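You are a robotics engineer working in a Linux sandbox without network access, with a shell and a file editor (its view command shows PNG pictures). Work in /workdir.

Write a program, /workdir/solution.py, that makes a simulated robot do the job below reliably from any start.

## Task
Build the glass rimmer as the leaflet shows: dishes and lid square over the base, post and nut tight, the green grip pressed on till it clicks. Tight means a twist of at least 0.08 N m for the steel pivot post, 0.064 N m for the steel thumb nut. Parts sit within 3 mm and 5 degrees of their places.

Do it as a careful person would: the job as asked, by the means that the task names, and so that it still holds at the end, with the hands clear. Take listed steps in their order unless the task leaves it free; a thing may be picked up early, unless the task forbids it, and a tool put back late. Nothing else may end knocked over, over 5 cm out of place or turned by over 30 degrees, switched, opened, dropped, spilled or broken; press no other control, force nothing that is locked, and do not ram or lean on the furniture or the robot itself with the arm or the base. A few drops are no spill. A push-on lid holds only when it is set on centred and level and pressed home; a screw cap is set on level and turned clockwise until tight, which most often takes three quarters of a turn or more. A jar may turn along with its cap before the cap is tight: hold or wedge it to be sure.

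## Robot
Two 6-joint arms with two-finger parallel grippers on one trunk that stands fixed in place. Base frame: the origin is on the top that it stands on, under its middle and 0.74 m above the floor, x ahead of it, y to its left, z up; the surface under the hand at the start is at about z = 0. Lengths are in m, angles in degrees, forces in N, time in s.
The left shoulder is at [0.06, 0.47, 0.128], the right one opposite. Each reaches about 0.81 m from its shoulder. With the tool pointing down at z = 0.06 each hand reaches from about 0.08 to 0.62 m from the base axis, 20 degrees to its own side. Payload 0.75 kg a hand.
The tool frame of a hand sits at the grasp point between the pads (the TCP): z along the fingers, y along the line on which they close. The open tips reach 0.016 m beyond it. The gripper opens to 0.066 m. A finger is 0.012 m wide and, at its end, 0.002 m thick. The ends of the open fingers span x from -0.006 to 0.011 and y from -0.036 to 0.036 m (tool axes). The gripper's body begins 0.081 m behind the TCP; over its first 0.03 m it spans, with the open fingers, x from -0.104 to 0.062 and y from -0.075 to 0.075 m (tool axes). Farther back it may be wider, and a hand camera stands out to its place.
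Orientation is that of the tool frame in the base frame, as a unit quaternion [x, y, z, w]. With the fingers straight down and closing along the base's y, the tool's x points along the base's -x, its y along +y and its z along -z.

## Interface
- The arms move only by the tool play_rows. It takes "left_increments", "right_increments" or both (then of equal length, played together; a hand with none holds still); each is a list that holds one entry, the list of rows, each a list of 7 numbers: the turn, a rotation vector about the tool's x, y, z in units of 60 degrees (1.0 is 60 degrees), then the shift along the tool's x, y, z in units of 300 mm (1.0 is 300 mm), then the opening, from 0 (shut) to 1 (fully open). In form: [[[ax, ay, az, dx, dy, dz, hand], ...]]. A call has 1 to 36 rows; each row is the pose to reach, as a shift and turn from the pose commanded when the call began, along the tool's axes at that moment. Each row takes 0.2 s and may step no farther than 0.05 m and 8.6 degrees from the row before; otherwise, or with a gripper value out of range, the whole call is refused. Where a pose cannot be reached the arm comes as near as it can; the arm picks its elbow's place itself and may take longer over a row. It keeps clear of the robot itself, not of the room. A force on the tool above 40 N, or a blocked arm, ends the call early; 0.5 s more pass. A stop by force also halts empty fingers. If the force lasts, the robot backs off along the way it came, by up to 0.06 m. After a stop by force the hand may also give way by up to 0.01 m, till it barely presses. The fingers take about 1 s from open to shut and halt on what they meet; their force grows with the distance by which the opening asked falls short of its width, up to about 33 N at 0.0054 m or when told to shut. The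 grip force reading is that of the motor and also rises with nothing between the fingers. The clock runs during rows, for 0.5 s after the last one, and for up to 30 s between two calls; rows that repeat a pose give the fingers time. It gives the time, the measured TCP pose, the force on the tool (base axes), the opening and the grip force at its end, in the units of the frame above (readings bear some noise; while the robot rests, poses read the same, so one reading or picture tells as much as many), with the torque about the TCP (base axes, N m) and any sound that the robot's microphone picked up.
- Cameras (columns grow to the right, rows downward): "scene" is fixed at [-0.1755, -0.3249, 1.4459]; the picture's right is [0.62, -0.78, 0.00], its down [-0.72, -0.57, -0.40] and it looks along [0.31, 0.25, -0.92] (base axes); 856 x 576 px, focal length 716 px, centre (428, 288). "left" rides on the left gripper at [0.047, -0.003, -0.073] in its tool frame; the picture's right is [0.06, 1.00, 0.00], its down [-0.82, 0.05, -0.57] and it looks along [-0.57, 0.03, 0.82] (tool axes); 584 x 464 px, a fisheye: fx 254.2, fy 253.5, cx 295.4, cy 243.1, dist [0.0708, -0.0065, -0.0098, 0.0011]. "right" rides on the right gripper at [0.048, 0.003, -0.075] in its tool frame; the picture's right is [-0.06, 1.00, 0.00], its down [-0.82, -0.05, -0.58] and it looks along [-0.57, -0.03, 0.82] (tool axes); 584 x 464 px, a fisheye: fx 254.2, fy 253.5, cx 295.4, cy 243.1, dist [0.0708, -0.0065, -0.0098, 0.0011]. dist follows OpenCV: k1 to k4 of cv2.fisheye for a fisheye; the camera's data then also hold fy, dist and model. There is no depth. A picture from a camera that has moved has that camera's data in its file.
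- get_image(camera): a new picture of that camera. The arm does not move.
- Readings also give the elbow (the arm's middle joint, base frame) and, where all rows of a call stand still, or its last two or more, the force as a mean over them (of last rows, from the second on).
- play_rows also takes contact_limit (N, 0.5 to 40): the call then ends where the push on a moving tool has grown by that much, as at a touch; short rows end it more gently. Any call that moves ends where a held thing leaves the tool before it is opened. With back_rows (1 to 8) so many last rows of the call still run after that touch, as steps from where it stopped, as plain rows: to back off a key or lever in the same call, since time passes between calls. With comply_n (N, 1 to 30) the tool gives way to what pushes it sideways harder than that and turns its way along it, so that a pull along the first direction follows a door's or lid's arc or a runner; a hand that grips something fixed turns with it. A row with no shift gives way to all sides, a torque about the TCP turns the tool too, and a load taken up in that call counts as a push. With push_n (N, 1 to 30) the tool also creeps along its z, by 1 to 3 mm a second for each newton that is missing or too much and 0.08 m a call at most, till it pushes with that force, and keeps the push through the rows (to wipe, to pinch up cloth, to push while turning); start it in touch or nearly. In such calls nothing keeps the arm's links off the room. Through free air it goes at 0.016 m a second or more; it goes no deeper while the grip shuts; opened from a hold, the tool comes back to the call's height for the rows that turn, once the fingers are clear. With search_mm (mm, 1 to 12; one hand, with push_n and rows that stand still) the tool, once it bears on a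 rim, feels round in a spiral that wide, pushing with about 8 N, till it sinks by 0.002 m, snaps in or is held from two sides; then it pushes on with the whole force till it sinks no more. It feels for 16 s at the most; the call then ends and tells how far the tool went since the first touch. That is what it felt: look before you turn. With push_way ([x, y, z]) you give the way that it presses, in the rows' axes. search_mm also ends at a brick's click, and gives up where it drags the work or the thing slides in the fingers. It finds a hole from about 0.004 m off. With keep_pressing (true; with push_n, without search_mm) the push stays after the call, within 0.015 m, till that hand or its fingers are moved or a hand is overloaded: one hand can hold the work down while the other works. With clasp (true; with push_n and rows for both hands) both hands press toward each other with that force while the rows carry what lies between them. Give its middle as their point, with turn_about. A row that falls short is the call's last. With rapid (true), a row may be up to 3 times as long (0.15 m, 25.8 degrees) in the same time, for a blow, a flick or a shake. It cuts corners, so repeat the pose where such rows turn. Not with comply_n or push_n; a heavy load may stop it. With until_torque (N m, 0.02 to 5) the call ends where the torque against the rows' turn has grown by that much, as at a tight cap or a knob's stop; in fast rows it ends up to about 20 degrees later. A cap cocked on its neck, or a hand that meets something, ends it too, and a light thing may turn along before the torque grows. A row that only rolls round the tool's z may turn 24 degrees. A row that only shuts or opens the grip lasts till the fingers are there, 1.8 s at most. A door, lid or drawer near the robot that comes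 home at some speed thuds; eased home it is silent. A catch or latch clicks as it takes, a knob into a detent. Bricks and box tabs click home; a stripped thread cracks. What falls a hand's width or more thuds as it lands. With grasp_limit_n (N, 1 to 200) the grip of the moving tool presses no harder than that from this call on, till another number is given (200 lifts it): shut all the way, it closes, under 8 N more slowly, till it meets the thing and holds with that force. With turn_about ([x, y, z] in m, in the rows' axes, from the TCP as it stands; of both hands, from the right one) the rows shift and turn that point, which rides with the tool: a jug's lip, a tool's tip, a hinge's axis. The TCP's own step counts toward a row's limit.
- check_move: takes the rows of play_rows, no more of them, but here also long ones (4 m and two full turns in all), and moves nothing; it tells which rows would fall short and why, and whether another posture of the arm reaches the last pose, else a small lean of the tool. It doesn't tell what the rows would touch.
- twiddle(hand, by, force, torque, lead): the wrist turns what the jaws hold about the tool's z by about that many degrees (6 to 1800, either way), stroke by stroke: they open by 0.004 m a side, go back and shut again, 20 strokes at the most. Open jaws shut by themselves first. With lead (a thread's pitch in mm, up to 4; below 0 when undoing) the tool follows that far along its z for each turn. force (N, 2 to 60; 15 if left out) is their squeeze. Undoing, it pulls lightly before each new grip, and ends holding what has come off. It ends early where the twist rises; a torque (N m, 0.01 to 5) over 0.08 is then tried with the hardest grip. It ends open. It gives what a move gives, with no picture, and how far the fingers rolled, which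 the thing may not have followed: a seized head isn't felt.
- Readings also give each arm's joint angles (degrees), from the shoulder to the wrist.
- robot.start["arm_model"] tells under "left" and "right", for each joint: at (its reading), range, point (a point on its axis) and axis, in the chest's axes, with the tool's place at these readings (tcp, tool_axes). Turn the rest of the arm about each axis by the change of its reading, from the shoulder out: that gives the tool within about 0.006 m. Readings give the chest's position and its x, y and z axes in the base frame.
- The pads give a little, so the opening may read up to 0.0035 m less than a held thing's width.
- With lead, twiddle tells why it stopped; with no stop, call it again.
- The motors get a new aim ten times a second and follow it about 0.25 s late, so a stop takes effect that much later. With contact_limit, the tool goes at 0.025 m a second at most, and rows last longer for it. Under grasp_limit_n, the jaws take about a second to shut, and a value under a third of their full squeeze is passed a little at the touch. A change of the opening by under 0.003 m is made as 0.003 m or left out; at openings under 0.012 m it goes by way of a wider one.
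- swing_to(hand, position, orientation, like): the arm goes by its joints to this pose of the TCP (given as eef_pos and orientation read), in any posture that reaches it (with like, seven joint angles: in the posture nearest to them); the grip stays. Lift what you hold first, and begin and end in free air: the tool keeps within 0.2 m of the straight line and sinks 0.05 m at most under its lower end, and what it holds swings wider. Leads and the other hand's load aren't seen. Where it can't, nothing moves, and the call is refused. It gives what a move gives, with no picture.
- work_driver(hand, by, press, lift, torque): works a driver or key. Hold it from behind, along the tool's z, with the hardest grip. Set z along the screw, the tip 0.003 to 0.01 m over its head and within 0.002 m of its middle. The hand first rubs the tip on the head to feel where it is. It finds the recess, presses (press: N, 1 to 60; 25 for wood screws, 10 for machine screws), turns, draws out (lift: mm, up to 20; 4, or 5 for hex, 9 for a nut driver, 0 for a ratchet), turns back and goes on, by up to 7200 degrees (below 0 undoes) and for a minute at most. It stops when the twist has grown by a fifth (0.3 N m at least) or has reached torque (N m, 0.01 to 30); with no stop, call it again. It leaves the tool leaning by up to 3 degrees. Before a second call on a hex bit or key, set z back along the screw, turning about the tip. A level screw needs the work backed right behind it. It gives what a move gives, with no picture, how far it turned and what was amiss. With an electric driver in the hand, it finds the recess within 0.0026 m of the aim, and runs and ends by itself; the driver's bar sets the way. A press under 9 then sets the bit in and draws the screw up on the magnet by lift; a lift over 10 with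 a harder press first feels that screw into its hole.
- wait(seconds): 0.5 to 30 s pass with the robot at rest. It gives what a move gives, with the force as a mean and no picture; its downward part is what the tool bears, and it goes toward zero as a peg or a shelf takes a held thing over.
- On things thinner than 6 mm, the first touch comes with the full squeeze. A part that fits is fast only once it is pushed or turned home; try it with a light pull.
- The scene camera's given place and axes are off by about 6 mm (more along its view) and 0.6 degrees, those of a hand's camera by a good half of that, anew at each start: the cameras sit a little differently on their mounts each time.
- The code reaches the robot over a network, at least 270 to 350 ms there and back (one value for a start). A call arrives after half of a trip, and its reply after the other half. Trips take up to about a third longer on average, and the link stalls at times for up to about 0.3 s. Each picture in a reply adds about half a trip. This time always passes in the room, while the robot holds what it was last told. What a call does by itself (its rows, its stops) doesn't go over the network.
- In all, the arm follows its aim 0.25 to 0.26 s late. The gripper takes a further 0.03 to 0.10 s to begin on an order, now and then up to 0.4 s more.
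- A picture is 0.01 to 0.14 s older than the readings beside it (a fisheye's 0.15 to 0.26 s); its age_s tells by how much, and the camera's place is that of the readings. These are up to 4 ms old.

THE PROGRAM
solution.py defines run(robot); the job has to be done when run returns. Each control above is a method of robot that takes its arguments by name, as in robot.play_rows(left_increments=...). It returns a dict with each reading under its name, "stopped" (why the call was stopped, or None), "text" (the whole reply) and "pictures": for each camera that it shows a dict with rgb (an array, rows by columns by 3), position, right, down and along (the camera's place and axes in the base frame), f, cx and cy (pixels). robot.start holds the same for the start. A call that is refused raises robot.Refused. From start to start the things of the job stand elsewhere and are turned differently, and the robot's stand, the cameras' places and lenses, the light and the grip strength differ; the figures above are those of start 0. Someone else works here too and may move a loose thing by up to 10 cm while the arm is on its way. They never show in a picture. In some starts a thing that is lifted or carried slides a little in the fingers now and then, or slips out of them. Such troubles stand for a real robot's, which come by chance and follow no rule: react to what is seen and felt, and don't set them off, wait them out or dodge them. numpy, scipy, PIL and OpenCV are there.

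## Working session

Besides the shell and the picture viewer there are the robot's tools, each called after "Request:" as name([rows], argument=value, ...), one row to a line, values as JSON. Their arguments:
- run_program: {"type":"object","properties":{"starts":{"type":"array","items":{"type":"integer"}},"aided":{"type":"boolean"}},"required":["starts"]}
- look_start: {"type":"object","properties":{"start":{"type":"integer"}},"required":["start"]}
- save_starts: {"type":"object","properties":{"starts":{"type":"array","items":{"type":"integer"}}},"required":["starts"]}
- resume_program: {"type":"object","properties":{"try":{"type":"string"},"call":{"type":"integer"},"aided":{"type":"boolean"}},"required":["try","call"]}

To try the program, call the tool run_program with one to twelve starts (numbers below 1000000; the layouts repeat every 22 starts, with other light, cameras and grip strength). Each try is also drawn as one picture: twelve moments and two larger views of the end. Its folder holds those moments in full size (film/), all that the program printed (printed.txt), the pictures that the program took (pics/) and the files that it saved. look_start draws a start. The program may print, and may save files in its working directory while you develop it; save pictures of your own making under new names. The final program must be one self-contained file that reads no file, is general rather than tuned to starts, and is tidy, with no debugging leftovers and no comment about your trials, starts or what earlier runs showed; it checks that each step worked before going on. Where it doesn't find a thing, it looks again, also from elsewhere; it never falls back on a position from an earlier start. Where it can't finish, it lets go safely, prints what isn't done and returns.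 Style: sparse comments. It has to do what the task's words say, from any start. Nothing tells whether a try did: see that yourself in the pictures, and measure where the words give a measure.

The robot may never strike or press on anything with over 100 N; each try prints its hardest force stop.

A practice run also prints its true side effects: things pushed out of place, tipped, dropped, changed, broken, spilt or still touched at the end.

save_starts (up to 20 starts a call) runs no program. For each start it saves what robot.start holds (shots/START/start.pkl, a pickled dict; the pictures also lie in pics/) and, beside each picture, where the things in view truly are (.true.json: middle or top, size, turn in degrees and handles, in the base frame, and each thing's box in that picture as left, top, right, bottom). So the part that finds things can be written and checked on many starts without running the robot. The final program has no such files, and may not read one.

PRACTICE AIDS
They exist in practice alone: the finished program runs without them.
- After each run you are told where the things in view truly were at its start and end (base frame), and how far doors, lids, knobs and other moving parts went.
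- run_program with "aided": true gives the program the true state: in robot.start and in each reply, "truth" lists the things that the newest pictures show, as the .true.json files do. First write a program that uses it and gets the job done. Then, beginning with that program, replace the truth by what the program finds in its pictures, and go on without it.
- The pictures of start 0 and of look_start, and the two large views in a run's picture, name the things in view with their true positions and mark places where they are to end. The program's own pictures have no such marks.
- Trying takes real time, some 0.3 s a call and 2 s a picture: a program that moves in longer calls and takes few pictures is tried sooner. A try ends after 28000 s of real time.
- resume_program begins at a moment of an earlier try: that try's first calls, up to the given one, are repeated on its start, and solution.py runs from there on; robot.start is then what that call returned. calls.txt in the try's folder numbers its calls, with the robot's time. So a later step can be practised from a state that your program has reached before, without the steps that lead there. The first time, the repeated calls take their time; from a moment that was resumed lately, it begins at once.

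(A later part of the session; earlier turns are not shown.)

```bash
cd /workdir && wc -l src/*.py && cat build.sh
```

```text
  151 src/a_core.py
  239 src/b_vision.py
  139 src/c_shapes.py
  197 src/d_arm.py
  108 src/e_map.py
  101 src/f_find.py
  212 src/g_plan.py
  222 src/h_hands.py
  293 src/i_job.py
    9 src/z_run.py
 1671 total
#!/bin/bash
# build.sh [checkpoint.pkl|-] [stop index]   (dev build);  build.sh final
cd /workdir
if [ "$1" = final ]; then cat src/*.py > solution.py; else
cat src/[a-y]*.py tmp/dev.py tmp/dev2.py > solution.py
if [ -n "$1" -a "$1" != - ]; then echo "RESUME='$(base64 -w0 $1)'" >> solution.py; else echo "RESUME=None" >> solution.py; fi
echo "STOP=${2:-0}" >> solution.py; fi
python -c "import solution" && echo built
```

```bash
cd /workdir && cat src/a_core.py src/b_vision.py src/c_shapes.py
```

```text
"""Builds the glass rimmer with two soft arms, guided by their hand cameras."""
from itertools import product

import numpy as np
import cv2
from scipy import ndimage
from scipy.spatial.distance import cdist
from scipy.spatial.transform import Rotation

EX, EY, EZ = np.eye(3)
DEG = np.pi / 180
AREA = (0.0, 0.62), (-0.62, 0.575)


class Trouble(Exception):
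    pass


# ---------------------------------------------------------------- geometry

def rot(vec):
    return cv2.Rodrigues(np.asarray(vec, float))[0]


def rotvec(R):
    return Rotation.from_matrix(R).as_rotvec()


def frame(R=None, p=(0, 0, 0)):
    T = np.eye(4)
    if R is not None:
        T[:3, :3] = R
    T[:3, 3] = p
    return T


def inv(T):
    return frame(T[:3, :3].T, -T[:3, :3].T @ T[:3, 3])


def apply(T, points):
    return np.asarray(points, float) @ T[:3, :3].T + T[:3, 3]


def shifted(T, d):
    return frame(T[:3, :3], T[:3, 3] + d)


def turned(T, vec, about):
    R = rot(vec)
    return frame(R @ T[:3, :3], about + R @ (T[:3, 3] - about))


def norm(v):
    return float(np.linalg.norm(v))


def unit(v):
    return np.asarray(v, float) / max(norm(v), 1e-12)


def wrap(a):
    return (a + np.pi) % (2 * np.pi) - np.pi


def heading(a):
    return np.array([np.cos(a), np.sin(a), 0.0])


def yaw_of(T):
    return float(np.arctan2(T[1, 0] - T[0, 1], T[0, 0] + T[1, 1]))


def hand_yaw(T):
    return float(np.arctan2(-T[0, 1], T[1, 1]))


def tilt_of(T):
    return float(np.arccos(np.clip(T[2, 2], -1, 1)))


def swing(a, b):
    """The shortest turn that takes direction a to direction b."""
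    c = np.cross(a, b)
    return unit(c) * np.arctan2(norm(c), np.dot(a, b))


def upright(p, yaw=0.0):
    return frame(rot(EZ * yaw), p)


def down(p, yaw=0.0, pitch=0.0):
    """Tool pose with the fingers down; the camera looks, and pitch leans them, towards yaw."""
    return frame(rot(EZ * yaw) @ rot(EY * (np.pi - pitch)), p)


def gap(A, B):
    return np.r_[B[:3, 3] - A[:3, 3], rotvec(B[:3, :3] @ A[:3, :3].T)]


def nudged(T, step):
    return frame(rot(step[3:]) @ T[:3, :3], T[:3, 3] + step[:3])


def lever(offset):
    """Takes a small shift and turn at one point to those at another, so far off."""
    L = np.eye(6)
    L[:3, 3:] = np.cross(np.eye(3), offset).T
    return L


def doubts(across, up, tilt, turn):
    return np.diag([across, across, up, tilt, tilt, turn]) ** 2


class Chain:
    """Kinematics of one arm."""

    JOINTS = [0, 1, 3, 4, 5, 6]

    def __init__(self, start, side):
        model = start["arm_model"][side]
        chest = frame(np.array(start["chest axes"]).T, start["chest position"])
        pick = lambda key: np.array(model[key], float)[self.JOINTS]
        self.zero = pick("at") * DEG
        self.limits = pick("range") * DEG
        self.points = apply(chest, pick("point"))
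        self.axes = np.array([unit(chest[:3, :3] @ a) for a in pick("axis")])
        self.tool = chest @ frame(Rotation.from_matrix(np.array(model["tool_axes"]).T).as_matrix(), model["tcp"])
        self.spin = np.sign(self.axes[5] @ self.tool[:3, 2])

    def forward(self, q):
        R, t = np.eye(3), np.zeros(3)
        axes, points = np.empty((6, 3)), np.empty((6, 3))
        for i in range(6):
            axes[i], points[i] = R @ self.axes[i], R @ self.points[i] + t
            R = R @ rot(self.axes[i] * (q[i] - self.zero[i]))
            t = points[i] - R @ self.points[i]
        T = frame(R, t) @ self.tool
        return T, np.vstack([np.cross(axes, T[:3, 3] - points).T, axes.T])

    def inverse(self, T, q):
        q = np.array(q, float)
        for _ in range(40):
            now, J = self.forward(q)
            e = gap(now, T)
            if np.abs(e).max() < 2e-6:
                return q
            step = np.linalg.solve(J.T @ J + 1e-6 * np.eye(6), J.T @ e)
            q += step * min(1.0, 0.5 / np.abs(step).max())
        return None


# ---------------------------------------------------------------- pictures

class Shot:
    """A fisheye picture. pose is the camera's place; hidden marks pixels that show no scene."""

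    def __init__(self, picture):
        self.rgb = np.asarray(picture["rgb"])
        axes = np.array([picture[k] for k in ("right", "down", "along")], float).T
        self.pose = frame(Rotation.from_matrix(axes).as_matrix(), picture["position"])
        self.focal = np.array([picture["f"], picture.get("fy", picture["f"])], float)
        self.centre = np.array([picture["cx"], picture["cy"]], float) - 0.5
        self.dist = np.array(picture["dist"], float) if picture.get("model") == "fisheye" else None
        self.size = np.array(self.rgb.shape[1::-1])
        self.tone = np.sqrt(self.rgb.astype(np.float32) + 6) * 16
        self.hidden = np.zeros(self.rgb.shape[:2], np.uint8)
        self.layers = {}

    def bend(self, angle):
        a2, k = angle * angle, self.dist
        return angle * (1 + a2 * (k[0] + a2 * (k[1] + a2 * (k[2] + a2 * k[3]))))

    def pixels(self, local):
        if self.dist is None:
            return local[..., :2] / np.maximum(local[..., 2:], 1e-6) * self.focal + self.centre
        r = np.maximum(np.hypot(local[..., 0], local[..., 1]), 1e-9)
        angle = np.minimum(np.arctan2(r, local[..., 2]), 1.5)
        return local[..., :2] * (self.bend(angle) / r)[..., None] * self.focal + self.centre

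    def project(self, points):
        return self.pixels(apply(inv(self.pose), points))

    def rays(self, uv):
        m = (np.asarray(uv, float) - self.centre) / self.focal
        r = np.maximum(np.hypot(m[..., 0], m[..., 1]), 1e-9)
        table = np.linspace(0, 1.5, 600)
        angle = np.arctan(r) if self.dist is None else np.interp(r, self.bend(table), table)
        local = np.concatenate([m * (np.sin(angle) / r)[..., None], np.cos(angle)[..., None]], -1)
        return local @ self.pose[:3, :3].T

    def on_level(self, uv, z):
        d, eye = self.rays(uv), self.pose[:3, 3]
        return eye + d * ((z - eye[2]) / np.minimum(d[..., 2], -1e-3))[..., None]

    def sees(self, uv):
        ij = np.rint(uv).astype(int)
        inside = ((ij >= 2) & (ij < self.size - 2)).all(-1)
        ij = np.clip(ij, 0, self.size - 1)
        return inside & (self.hidden[ij[..., 1], ij[..., 0]] == 0)

    def smooth(self, sigma):
        if sigma not in self.layers:
            self.layers[sigma] = cv2.GaussianBlur(self.tone, (0, 0), sigma)
        return self.layers[sigma]


def sample(image, uv):
    uv = np.asarray(uv, np.float32)
    flat = uv.reshape(-1, 2)
    padded = np.zeros((-(-len(flat) // 1024) * 1024, 2), np.float32)
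    padded[:len(flat)] = flat
    out = cv2.remap(image, padded.reshape(-1, 1024, 2), None, cv2.INTER_LINEAR, borderMode=cv2.BORDER_REPLICATE)
    return out.reshape(len(padded), -1)[:len(flat)].reshape(uv.shape[:-1] + image.shape[2:])


class Shape:
    """Edges of a part, and the tubes that can hide them, in its own frame."""

    def __init__(self):
        self.edges = np.zeros((0, 7))
        self.rods = []
        self.tubes = []
        self.lug = None

    def add(self, points, tangents, weight):
        rows = np.c_[points, np.broadcast_to(tangents, points.shape), np.full(len(points), weight)]
        self.edges = np.vstack([self.edges, rows])
        return self

    def circle(self, x, radius, z, n, weight=1.0, arc=(-180, 180), y=0.0):
        a = (arc[0] + (np.arange(n) + 0.5) / n * (arc[1] - arc[0])) * DEG
        c, s = np.cos(a), np.sin(a)
        return self.add(np.c_[x + radius * c, y + radius * s, np.full(n, z)], np.c_[-s, c, 0 * a], weight)

    def line(self, a, b, n, weight=1.0):
        a, b = np.array(a, float), np.array(b, float)
        return self.add(a + (np.arange(n)[:, None] + 0.5) / n * (b - a), unit(b - a), weight)

    def tube(self, x, inner, outer, low, high, n=0, weight=1.0):
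        self.tubes.append((x, inner, outer, low, high))
        if n:
            self.rods.append((x, outer, low, high, n, weight))
        return self

    def balls(self):
        """Spheres (x, y, z, radius) that stand in for the shape when keeping clear of it."""
        rows = []
        for x, _, outer, low, high in self.tubes:
            if outer > 0.03:
                rows += [(*(heading(a) * (outer - 0.011) + EZ * (low + high) / 2), 0.011) for a in np.arange(18) * 20 * DEG]
            else:
                n = int((high - low) / (2 * outer)) + 1
                rows += [(x, 0, low + (k + 0.5) / n * (high - low), outer) for k in range(n)]
        return np.array(rows)

    def hides(self, points, eye, margin=-0.0004):
        d = eye - points
        dz = np.where(np.abs(d[:, 2]) < 1e-9, 1e-9, d[:, 2])
        flat = np.maximum((d[:, :2] ** 2).sum(1), 1e-12)
        out = np.zeros(len(points), bool)
        for x, inner, outer, low, high in self.tubes:
            ta, tb = (low - margin - points[:, 2]) / dz, (high + margin - points[:, 2]) / dz
            t0, t1 = np.maximum(np.minimum(ta, tb), 0), np.minimum(np.maximum(ta, tb), 1)
            p = points[:, :2] - (x, 0)
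            radius = lambda t: np.hypot(*(p + d[:, :2] * t[:, None]).T)
            nearest = radius(np.minimum(np.maximum(-(p * d[:, :2]).sum(1) / flat, t0), t1))
            farthest = np.maximum(radius(t0), radius(t1))
            out |= (t1 > t0) & (nearest < outer + margin) & (farthest > inner - margin if inner else True)
        return out

    def outline(self, eye):
        rows = [self.edges]
        for x, radius, low, high, n, weight in self.rods:
            dx, dy = eye[0] - x, eye[1]
            half = np.arccos(min(1.0, radius / max(np.hypot(dx, dy), 1e-9)))
            for a in np.arctan2(dy, dx) + np.array([half, -half]):
                block = np.tile([x + radius * np.cos(a), radius * np.sin(a), 0, 0, 0, 1, weight * (half > 0.5)], (n, 1))
                block[:, 2] = low + (np.arange(n) + 0.5) / n * (high - low)
                rows.append(block)
        return np.vstack(rows)


def visible_edges(shot, shape, T, blockers=()):
    """Rows of the shape's edges that the camera can see, with their pixels and normals there."""
    eye = shot.pose[:3, 3]
    local_eye = apply(inv(T), eye)
    rows = shape.outline(local_eye)
    world = apply(T, rows[:, :3])
    uv = shot.project(world)
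    along = shot.project(world + rows[:, 3:6] @ T[:3, :3].T * 1e-4) - uv
    normal = along[:, ::-1] * (1, -1) / np.maximum(np.linalg.norm(along, axis=1), 1e-12)[:, None]
    keep = (rows[:, 6] > 0) & shot.sees(uv) & ~shape.hides(rows[:, :3], local_eye)
    for other, pose in blockers:
        keep &= ~other.hides(apply(inv(pose), world), apply(inv(pose), eye), 0.001)
    return keep, rows, uv, normal


def edge_peaks(shot, uv, normal, reach):
    """Along each normal, in half pixels: where edges lie, and how far each one is trusted."""
    steps = np.arange(-reach - 1, reach + 1.01, 0.5)
    across = uv[:, None] + steps[None, :, None] * normal[:, None]
    side = (normal[:, ::-1] * (1, -1))[:, None]
    image = shot.smooth(0.6)
    colour = (sample(image, across) + sample(image, across + side) + sample(image, across - side)) / 3
    strength = np.linalg.norm(colour[:, 2:] - colour[:, :-2], axis=2) * shot.sees(across)[:, 1:-1]
    a, b, c = strength[:, :-2], strength[:, 1:-1], strength[:, 2:]
    peak = (b > a) & (b >= c) & (a > 0) & (c > 0)
    place = steps[2:-2] + 0.25 * (a - c) / np.minimum(a - 2 * b + c, -1e-6) * peak
    return place, peak * (0.6 * b ** 2 / (b ** 2 + 25) + 0.4 * b / (b + 20))


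class Fit:
    """A fitted pose, the share of edges that agree with it, and how strongly they pin it."""

    def __init__(self, pose, score=0.0, seen=0.0, information=None, pull=None):
        self.pose, self.score, self.seen, self.information, self.pull = pose, score, seen, information, pull
        self.worth = -1.0


def refine(shot, shape, T, doubt, prior, blockers=(), scatter=0.0, blurs=(1.2, 0.8)):
    """Moves the pose till the shape's edges lie on the picture's, from many starts so many pixels apart."""
    keep, rows, uv, normal = visible_edges(shot, shape, T, blockers)
    if keep.sum() < 16:
        return Fit(T)
    weight, uv, normal, world = rows[keep, 6], uv[keep], normal[keep], apply(T, rows[keep, :3])
    slope = ((shot.project(world[:, None] + np.eye(3) * 1e-5) - uv[:, None]) * normal[:, None]).sum(2) / 1e-5
    J = np.c_[slope, np.cross(world - T[:3, 3], slope)]
    outer = (J[:, :, None] * J[:, None]).reshape(-1, 36)
    stiffness, home, reach = np.linalg.inv(doubt), gap(T, prior), 5 + int(4 * scatter)
    place, trust = edge_peaks(shot, uv, normal, reach)
    x = np.zeros((150 if scatter else 1, 6))
    if scatter:
        spread = np.linalg.cholesky(np.linalg.inv(stiffness / 2 + J.T @ J / len(J) / scatter ** 2))
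        x[1:] = np.random.default_rng(0).normal(size=x[1:].shape) @ spread.T
    each = np.arange(len(J))
    for blur in blurs:
        merit = trust[:, None] * np.exp(-0.5 * ((place[:, None] - np.arange(-reach, reach + 0.1, 0.5)[:, None]) / blur) ** 2)
        nearest = merit.argmax(2)
        for _ in range(4):
            now = x @ J.T
            k = nearest[each, np.clip(np.rint(2 * (now + reach)).astype(int), 0, 4 * reach)]
            miss = place[each, k] - now
            w = weight * trust[each, k] * np.exp(-0.5 * (miss / blur) ** 2)
            information, pull = (w @ outer).reshape(-1, 6, 6), (w * miss) @ J
            step = np.linalg.solve(information + stiffness, (pull + (home - x) @ stiffness)[..., None])[..., 0]
            x += step
    worth = w.sum(1) / weight.sum() - 0.002 * (((home - x) @ stiffness) * (home - x)).sum(1)
    i = worth.argmax()
    unmasked = (~shape.hides(shape.edges[:, :3], apply(inv(T), shot.pose[:3, 3]))).sum()
    fit = Fit(nudged(T, x[i]), w[i].sum() / weight.sum(), min(1.0, len(J) / unmasked), information[i], pull[i] - information[i] @ step[i])
    fit.worth = worth[i]
    return fit


def sweep(shot, shape, T, moves, sigma, blockers=()):
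    """Edge support for each move (shift and turn) of the pose."""
    keep, rows, uv, normal = visible_edges(shot, shape, T, blockers)
    turning = moves[:, 3:].any()
    rows = rows if turning else rows[keep]
    if len(rows) < 8:
        return np.zeros(len(moves))
    turns = (Rotation.from_rotvec(moves[:, 3:]).as_matrix() @ T[:3, :3]).transpose(0, 2, 1)
    world = T[:3, 3] + moves[:, None, :3] + rows[:, :3] @ turns
    at, n = shot.project(world), normal[keep]
    if turning:
        n = (shot.project(world + rows[:, 3:6] @ turns * 1e-4) - at)[..., ::-1] * (1, -1)
        n /= np.maximum(np.linalg.norm(n, axis=2, keepdims=True), 1e-12)
    return edge_support(shot, at, n, sigma) @ rows[:, 6] / rows[:, 6].sum()


def edge_support(shot, uv, normal, sigma):
    image = shot.smooth(sigma)
    step = lambda d: np.linalg.norm(sample(image, uv + d * sigma) - sample(image, uv - d * sigma), axis=-1)
    strength = np.maximum(step(normal) - 1.5 * step(normal[..., ::-1] * (1, -1)), 0)
    return strength / (strength + 15) * shot.sees(uv)


def closure(shot, shape, T, blockers=()):
    """Edge support in the outline's weakest direction. A strip between two straight edges has none."""
    keep, rows, uv, normal = visible_edges(shot, shape, T, blockers)
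    angle = np.arctan2(normal[keep, 1], normal[keep, 0])
    weight = np.cos(angle - np.arange(8)[:, None] * np.pi / 8) ** 16 * rows[keep, 6]
    return float((weight @ edge_support(shot, uv[keep], normal[keep], 1) / (weight.sum(1) + 1e-9)).min())


def lattice(*ranges):
    axes = [np.linspace(-r, r, 2 * int(round(r / s)) + 1) for r, s in ranges]
    return np.stack(np.meshgrid(*axes, indexing="ij"), -1).reshape(-1, len(ranges))


# ---------------------------------------------------------------- the gripper and the parts

FULL = 0.066
TIP = np.array([0.003, 0, 0.016])
BLADE = [(-0.002, 0, 0.016), (0.008, 0, 0.016), (0.008, 0.002, 0.016), (-0.027, 0.007, -0.053),
         (0.0185, 0.0052, -0.039), (0.0185, 0.026, -0.039)]
KNUCKLE = [(x, y, z) for y in (0.006, 0.027) for x, z in ((0.0215, -0.041), (0.026, -0.046), (0.026, -0.056), (0.0185, -0.039))]
CARRIAGE = [(x, y, z) for x in (-0.024, 0.021) for y in (0.007, 0.027) for z in (-0.051, -0.08)]


def finger_shape(width):
    s = Shape()
    for side in (1, -1):
        at = lambda x, y, z: (x, side * (y + width / 2), z)
        s.line(at(-0.00254, 0.0002, 0.014), at(-0.02403, 0.00621, -0.045), 24)
        s.line(at(0.00846, 0.00267, 0.014), at(0.01244, 0.01156, -0.006), 16)
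        s.line(at(-0.001, 0, 0.016), at(0.007, 0, 0.016), 8)
    return s


def gripper_mask(shot, tool, width):
    mask = np.zeros(shot.rgb.shape[:2], np.uint8)
    pieces = [(np.array(p) + (0, width / 2, 0)) * (1, side, 1) for p in (BLADE, KNUCKLE, CARRIAGE) for side in (1, -1)]
    t = np.linspace(0, 1, 9)[:, None, None, None]
    for p in pieces:
        uv = shot.project(apply(tool, (p[:, None] * t + p[None] * (1 - t)).reshape(-1, 3)))
        cv2.fillConvexPoly(mask, cv2.convexHull(np.rint(uv).astype(np.int32)), 1)
    v, u = np.indices(mask.shape)
    mask[(np.hypot(u - shot.centre[0], v - shot.centre[1]) > 290) | (v > shot.centre[1] + 175)] = 1
    return cv2.dilate(mask, cv2.getStructuringElement(cv2.MORPH_ELLIPSE, (7, 7)))


RIM, ARM_LENGTH, EYE = 0.06, 0.082, 0.0145
PIVOT = np.array([ARM_LENGTH, 0, 0])


def ring_shape(x, radius, height, arc=180, rods=0):
    """A ring that fits the post. Its bore is chamfered."""
    s = Shape().tube(x, 0.0076, radius, 0.001, height - 0.001, rods).tube(x, 0.0086, radius, 0, height)
    for z, inward in ((0, 0.001), (height, -0.001)):
        s.circle(x, radius, z + 0.2 * inward, 28, 1.3, (-arc, arc))
        s.circle(x, 0.0076, z + inward, 14, 0.6).circle(x, 0.0086, z, 14, 0.6)
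    return s


def eye_shape(height):
    s = ring_shape(ARM_LENGTH, EYE, height, 138).tube(0.065, 0, 0.0088, 0, height)
    for z in (0, height):
        for y in (-0.009, 0.009):
            s.line((RIM, y, z), (0.07, y, z), 4)
    return s


def dish_shape():
    s = eye_shape(0.01).tube(0, 0.057, RIM, 0, 0.022, 4).tube(0, 0, RIM, 0, 0.003)
    return s.circle(0, RIM, 0.022, 90).circle(0, 0.0572, 0.022, 50, 0.6).circle(0, 0.0596, 0, 70, 1, (12, 348))


def lid_shape():
    s = eye_shape(0.007).tube(0, 0, RIM, 0, 0.004).tube(0, 0, 0.0108, 0.004, 0.016, 3, 0.5)
    s.tube(0, 0, 0.0048, 0.016, 0.025, 3, 0.5).circle(0, 0.0042, 0.026, 8, 0.5)
    s.circle(0, 0.0108, 0.016, 16, 0.5).circle(0, 0.0108, 0.004, 16, 0.5)
    return s.circle(0, RIM, 0.004, 90, 1, (12, 348)).circle(0, RIM, 0.0003, 70, 1, (12, 348))


def base_shape():
    s = Shape().circle(0, RIM, 0.026, 90).circle(0, 0.0573, 0.026, 40, 0.5).circle(0, 0.0595, 0, 70, 1, (24, 336))
    s.circle(0, 0.0569, 0.0074, 40, 0.4)
    half, end, corner = 0.019, 0.1, 0.015
    for z in (0, 0.006):
        for side in (-1, 1):
            s.line((RIM, side * half, z), (end - corner, side * half, z), 8)
            s.circle(end - corner, corner, z, 7, 1, (0, 90 * side), side * (half - corner))
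        s.line((end, corner - half, z), (end, half - corner, z), 3)
    s.tube(0.081, 0, 0.0185, 0, 0.006).tube(0.068, 0, 0.0185, 0, 0.006)
    s.tube(ARM_LENGTH, 0, 0.004, 0.006, 0.0168, 4).circle(ARM_LENGTH, 0.0035, 0.0173, 10)
    return s.tube(0, 0.0573, RIM, 0, 0.026, 4).tube(0, 0, RIM, 0, 0.006)


def post_shape():
    s = Shape().tube(0, 0, 0.012, 0, 0.0197, 4, 0.5).circle(0, 0.0119, 0, 20, 0.5).circle(0, 0.0119, 0.0197, 30)
    s.tube(0, 0, 0.0069, 0.02, 0.0922, 14, 0.6).circle(0, 0.0069, 0.02, 12).circle(0, 0.0069, 0.0922, 20)
    return s.tube(0, 0, 0.004, 0.093, 0.106, 4).circle(0, 0.0036, 0.1067, 12)


def sponge_shape():
    s = Shape().tube(0, 0.026, 0.052, 0, 0.017, 3).circle(0, 0.052, 0.017, 70).circle(0, 0.0518, 0, 70)
    return s.circle(0, 0.026, 0.017, 35).circle(0, 0.026, 0, 35, 0.5)


def nut_shape():
    s = Shape().tube(0, 0.0043, 0.0147, 0.0035, 0.017, 3, 0.6).tube(0, 0.0043, 0.011, 0, 0.0035)
    s.circle(0, 0.0147, 0.017, 36).circle(0, 0.0147, 0.0035, 36, 0.6).circle(0, 0.011, 0, 20, 0.5)
    return s.circle(0, 0.0043, 0.017, 18).circle(0, 0.0043, 0, 18)


def grip_shape():
    s = Shape().tube(0, 0, 0.0137, 0.006, 0.018, 4).tube(0, 0, 0.011, 0, 0.006)
    s.circle(0, 0.0137, 0.018, 36).circle(0, 0.0137, 0.006, 36, 0.7)
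    return s.circle(0, 0.011, 0, 24).circle(0, 0.0048, 0, 14)


# Ranges of log(red / green), log(green / blue) and brightness against the surroundings.
COLOURS = {"black": ((-0.2, 0.2), (-0.4, 0.2), (0, 1.15)), "white": ((-0.15, 0.15), (-0.2, 0.2), (0.8, 9)),
           "pink": ((0.25, 0.72), (-0.45, 0.08), (0.4, 9)), "red": ((0.68, 3), (-0.4, 0.5), (0.1, 9)),
           "yellow": ((-0.1, 0.25), (0.27, 3), (0.4, 9)), "green": ((-3, -0.1), (0.25, 3), (0.1, 9)),
           "brass": ((0.08, 0.7), (0.2, 3), (0.1, 9)), "steel": ((-0.2, 0.2), (-0.35, 0.22), (0.2, 9))}


class Part:
    """A part's measures and what is known of its place. Its frame lies at the middle of its underside."""

    def __init__(self, name, shape, radius, height, core, seat):
        self.name, self.shape, self.radius, self.height, self.seat = name, shape, radius, height, seat
        self.colour, self.kind = name.split()
        self.core = Shape().circle(0, *core, 24).edges[:, :3]
        self.eyed, self.small = self.kind in ("base", "dish", "lid"), radius < 0.03
        self.balls = shape.balls()
        self.middle = EZ * (0.018 if self.kind == "post" else height / 2 if self.small else height)
        self.pose = self.hold = None
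        self.lost, self.fitted, self.done = True, False, False
        if self.eyed:
            shape.lug = Shape()
            shape.lug.edges = shape.edges[(shape.edges[:, 0] > RIM + 0.002) & (shape.edges[:, 2] > 0.001)]


def rimmer_parts():
    """The parts in the leaflet's order, each with the height at which it sits in the end."""
    dish = lambda colour, seat: Part(f"{colour} dish", dish_shape(), RIM, 0.022, (0.04, 0.002), seat)
    spacer = lambda seat: Part("brass spacer", ring_shape(0, 0.013, 0.012, rods=3), 0.013, 0.012, (0.0103, 0.007), seat)
    return [Part("black base", base_shape(), RIM, 0.026, (0.04, 0.004), 0),
            Part("steel post", post_shape(), 0.012, 0.107, (0.0095, 0.019), 0.0075),
            Part("yellow sponge", sponge_shape(), 0.052, 0.017, (0.039, 0.01), 0.006),
            dish("white", 0.026), spacer(0.036), dish("pink", 0.048), spacer(0.058), dish("red", 0.07), spacer(0.08),
            Part("black lid", lid_shape(), RIM, 0.004, (0.04, 0.002), 0.092),
            Part("steel nut", nut_shape(), 0.0147, 0.017, (0.009, 0.015), 0.101),
            Part("green grip", grip_shape(), 0.0137, 0.02, (0.008, 0.01), 0.108)]
```

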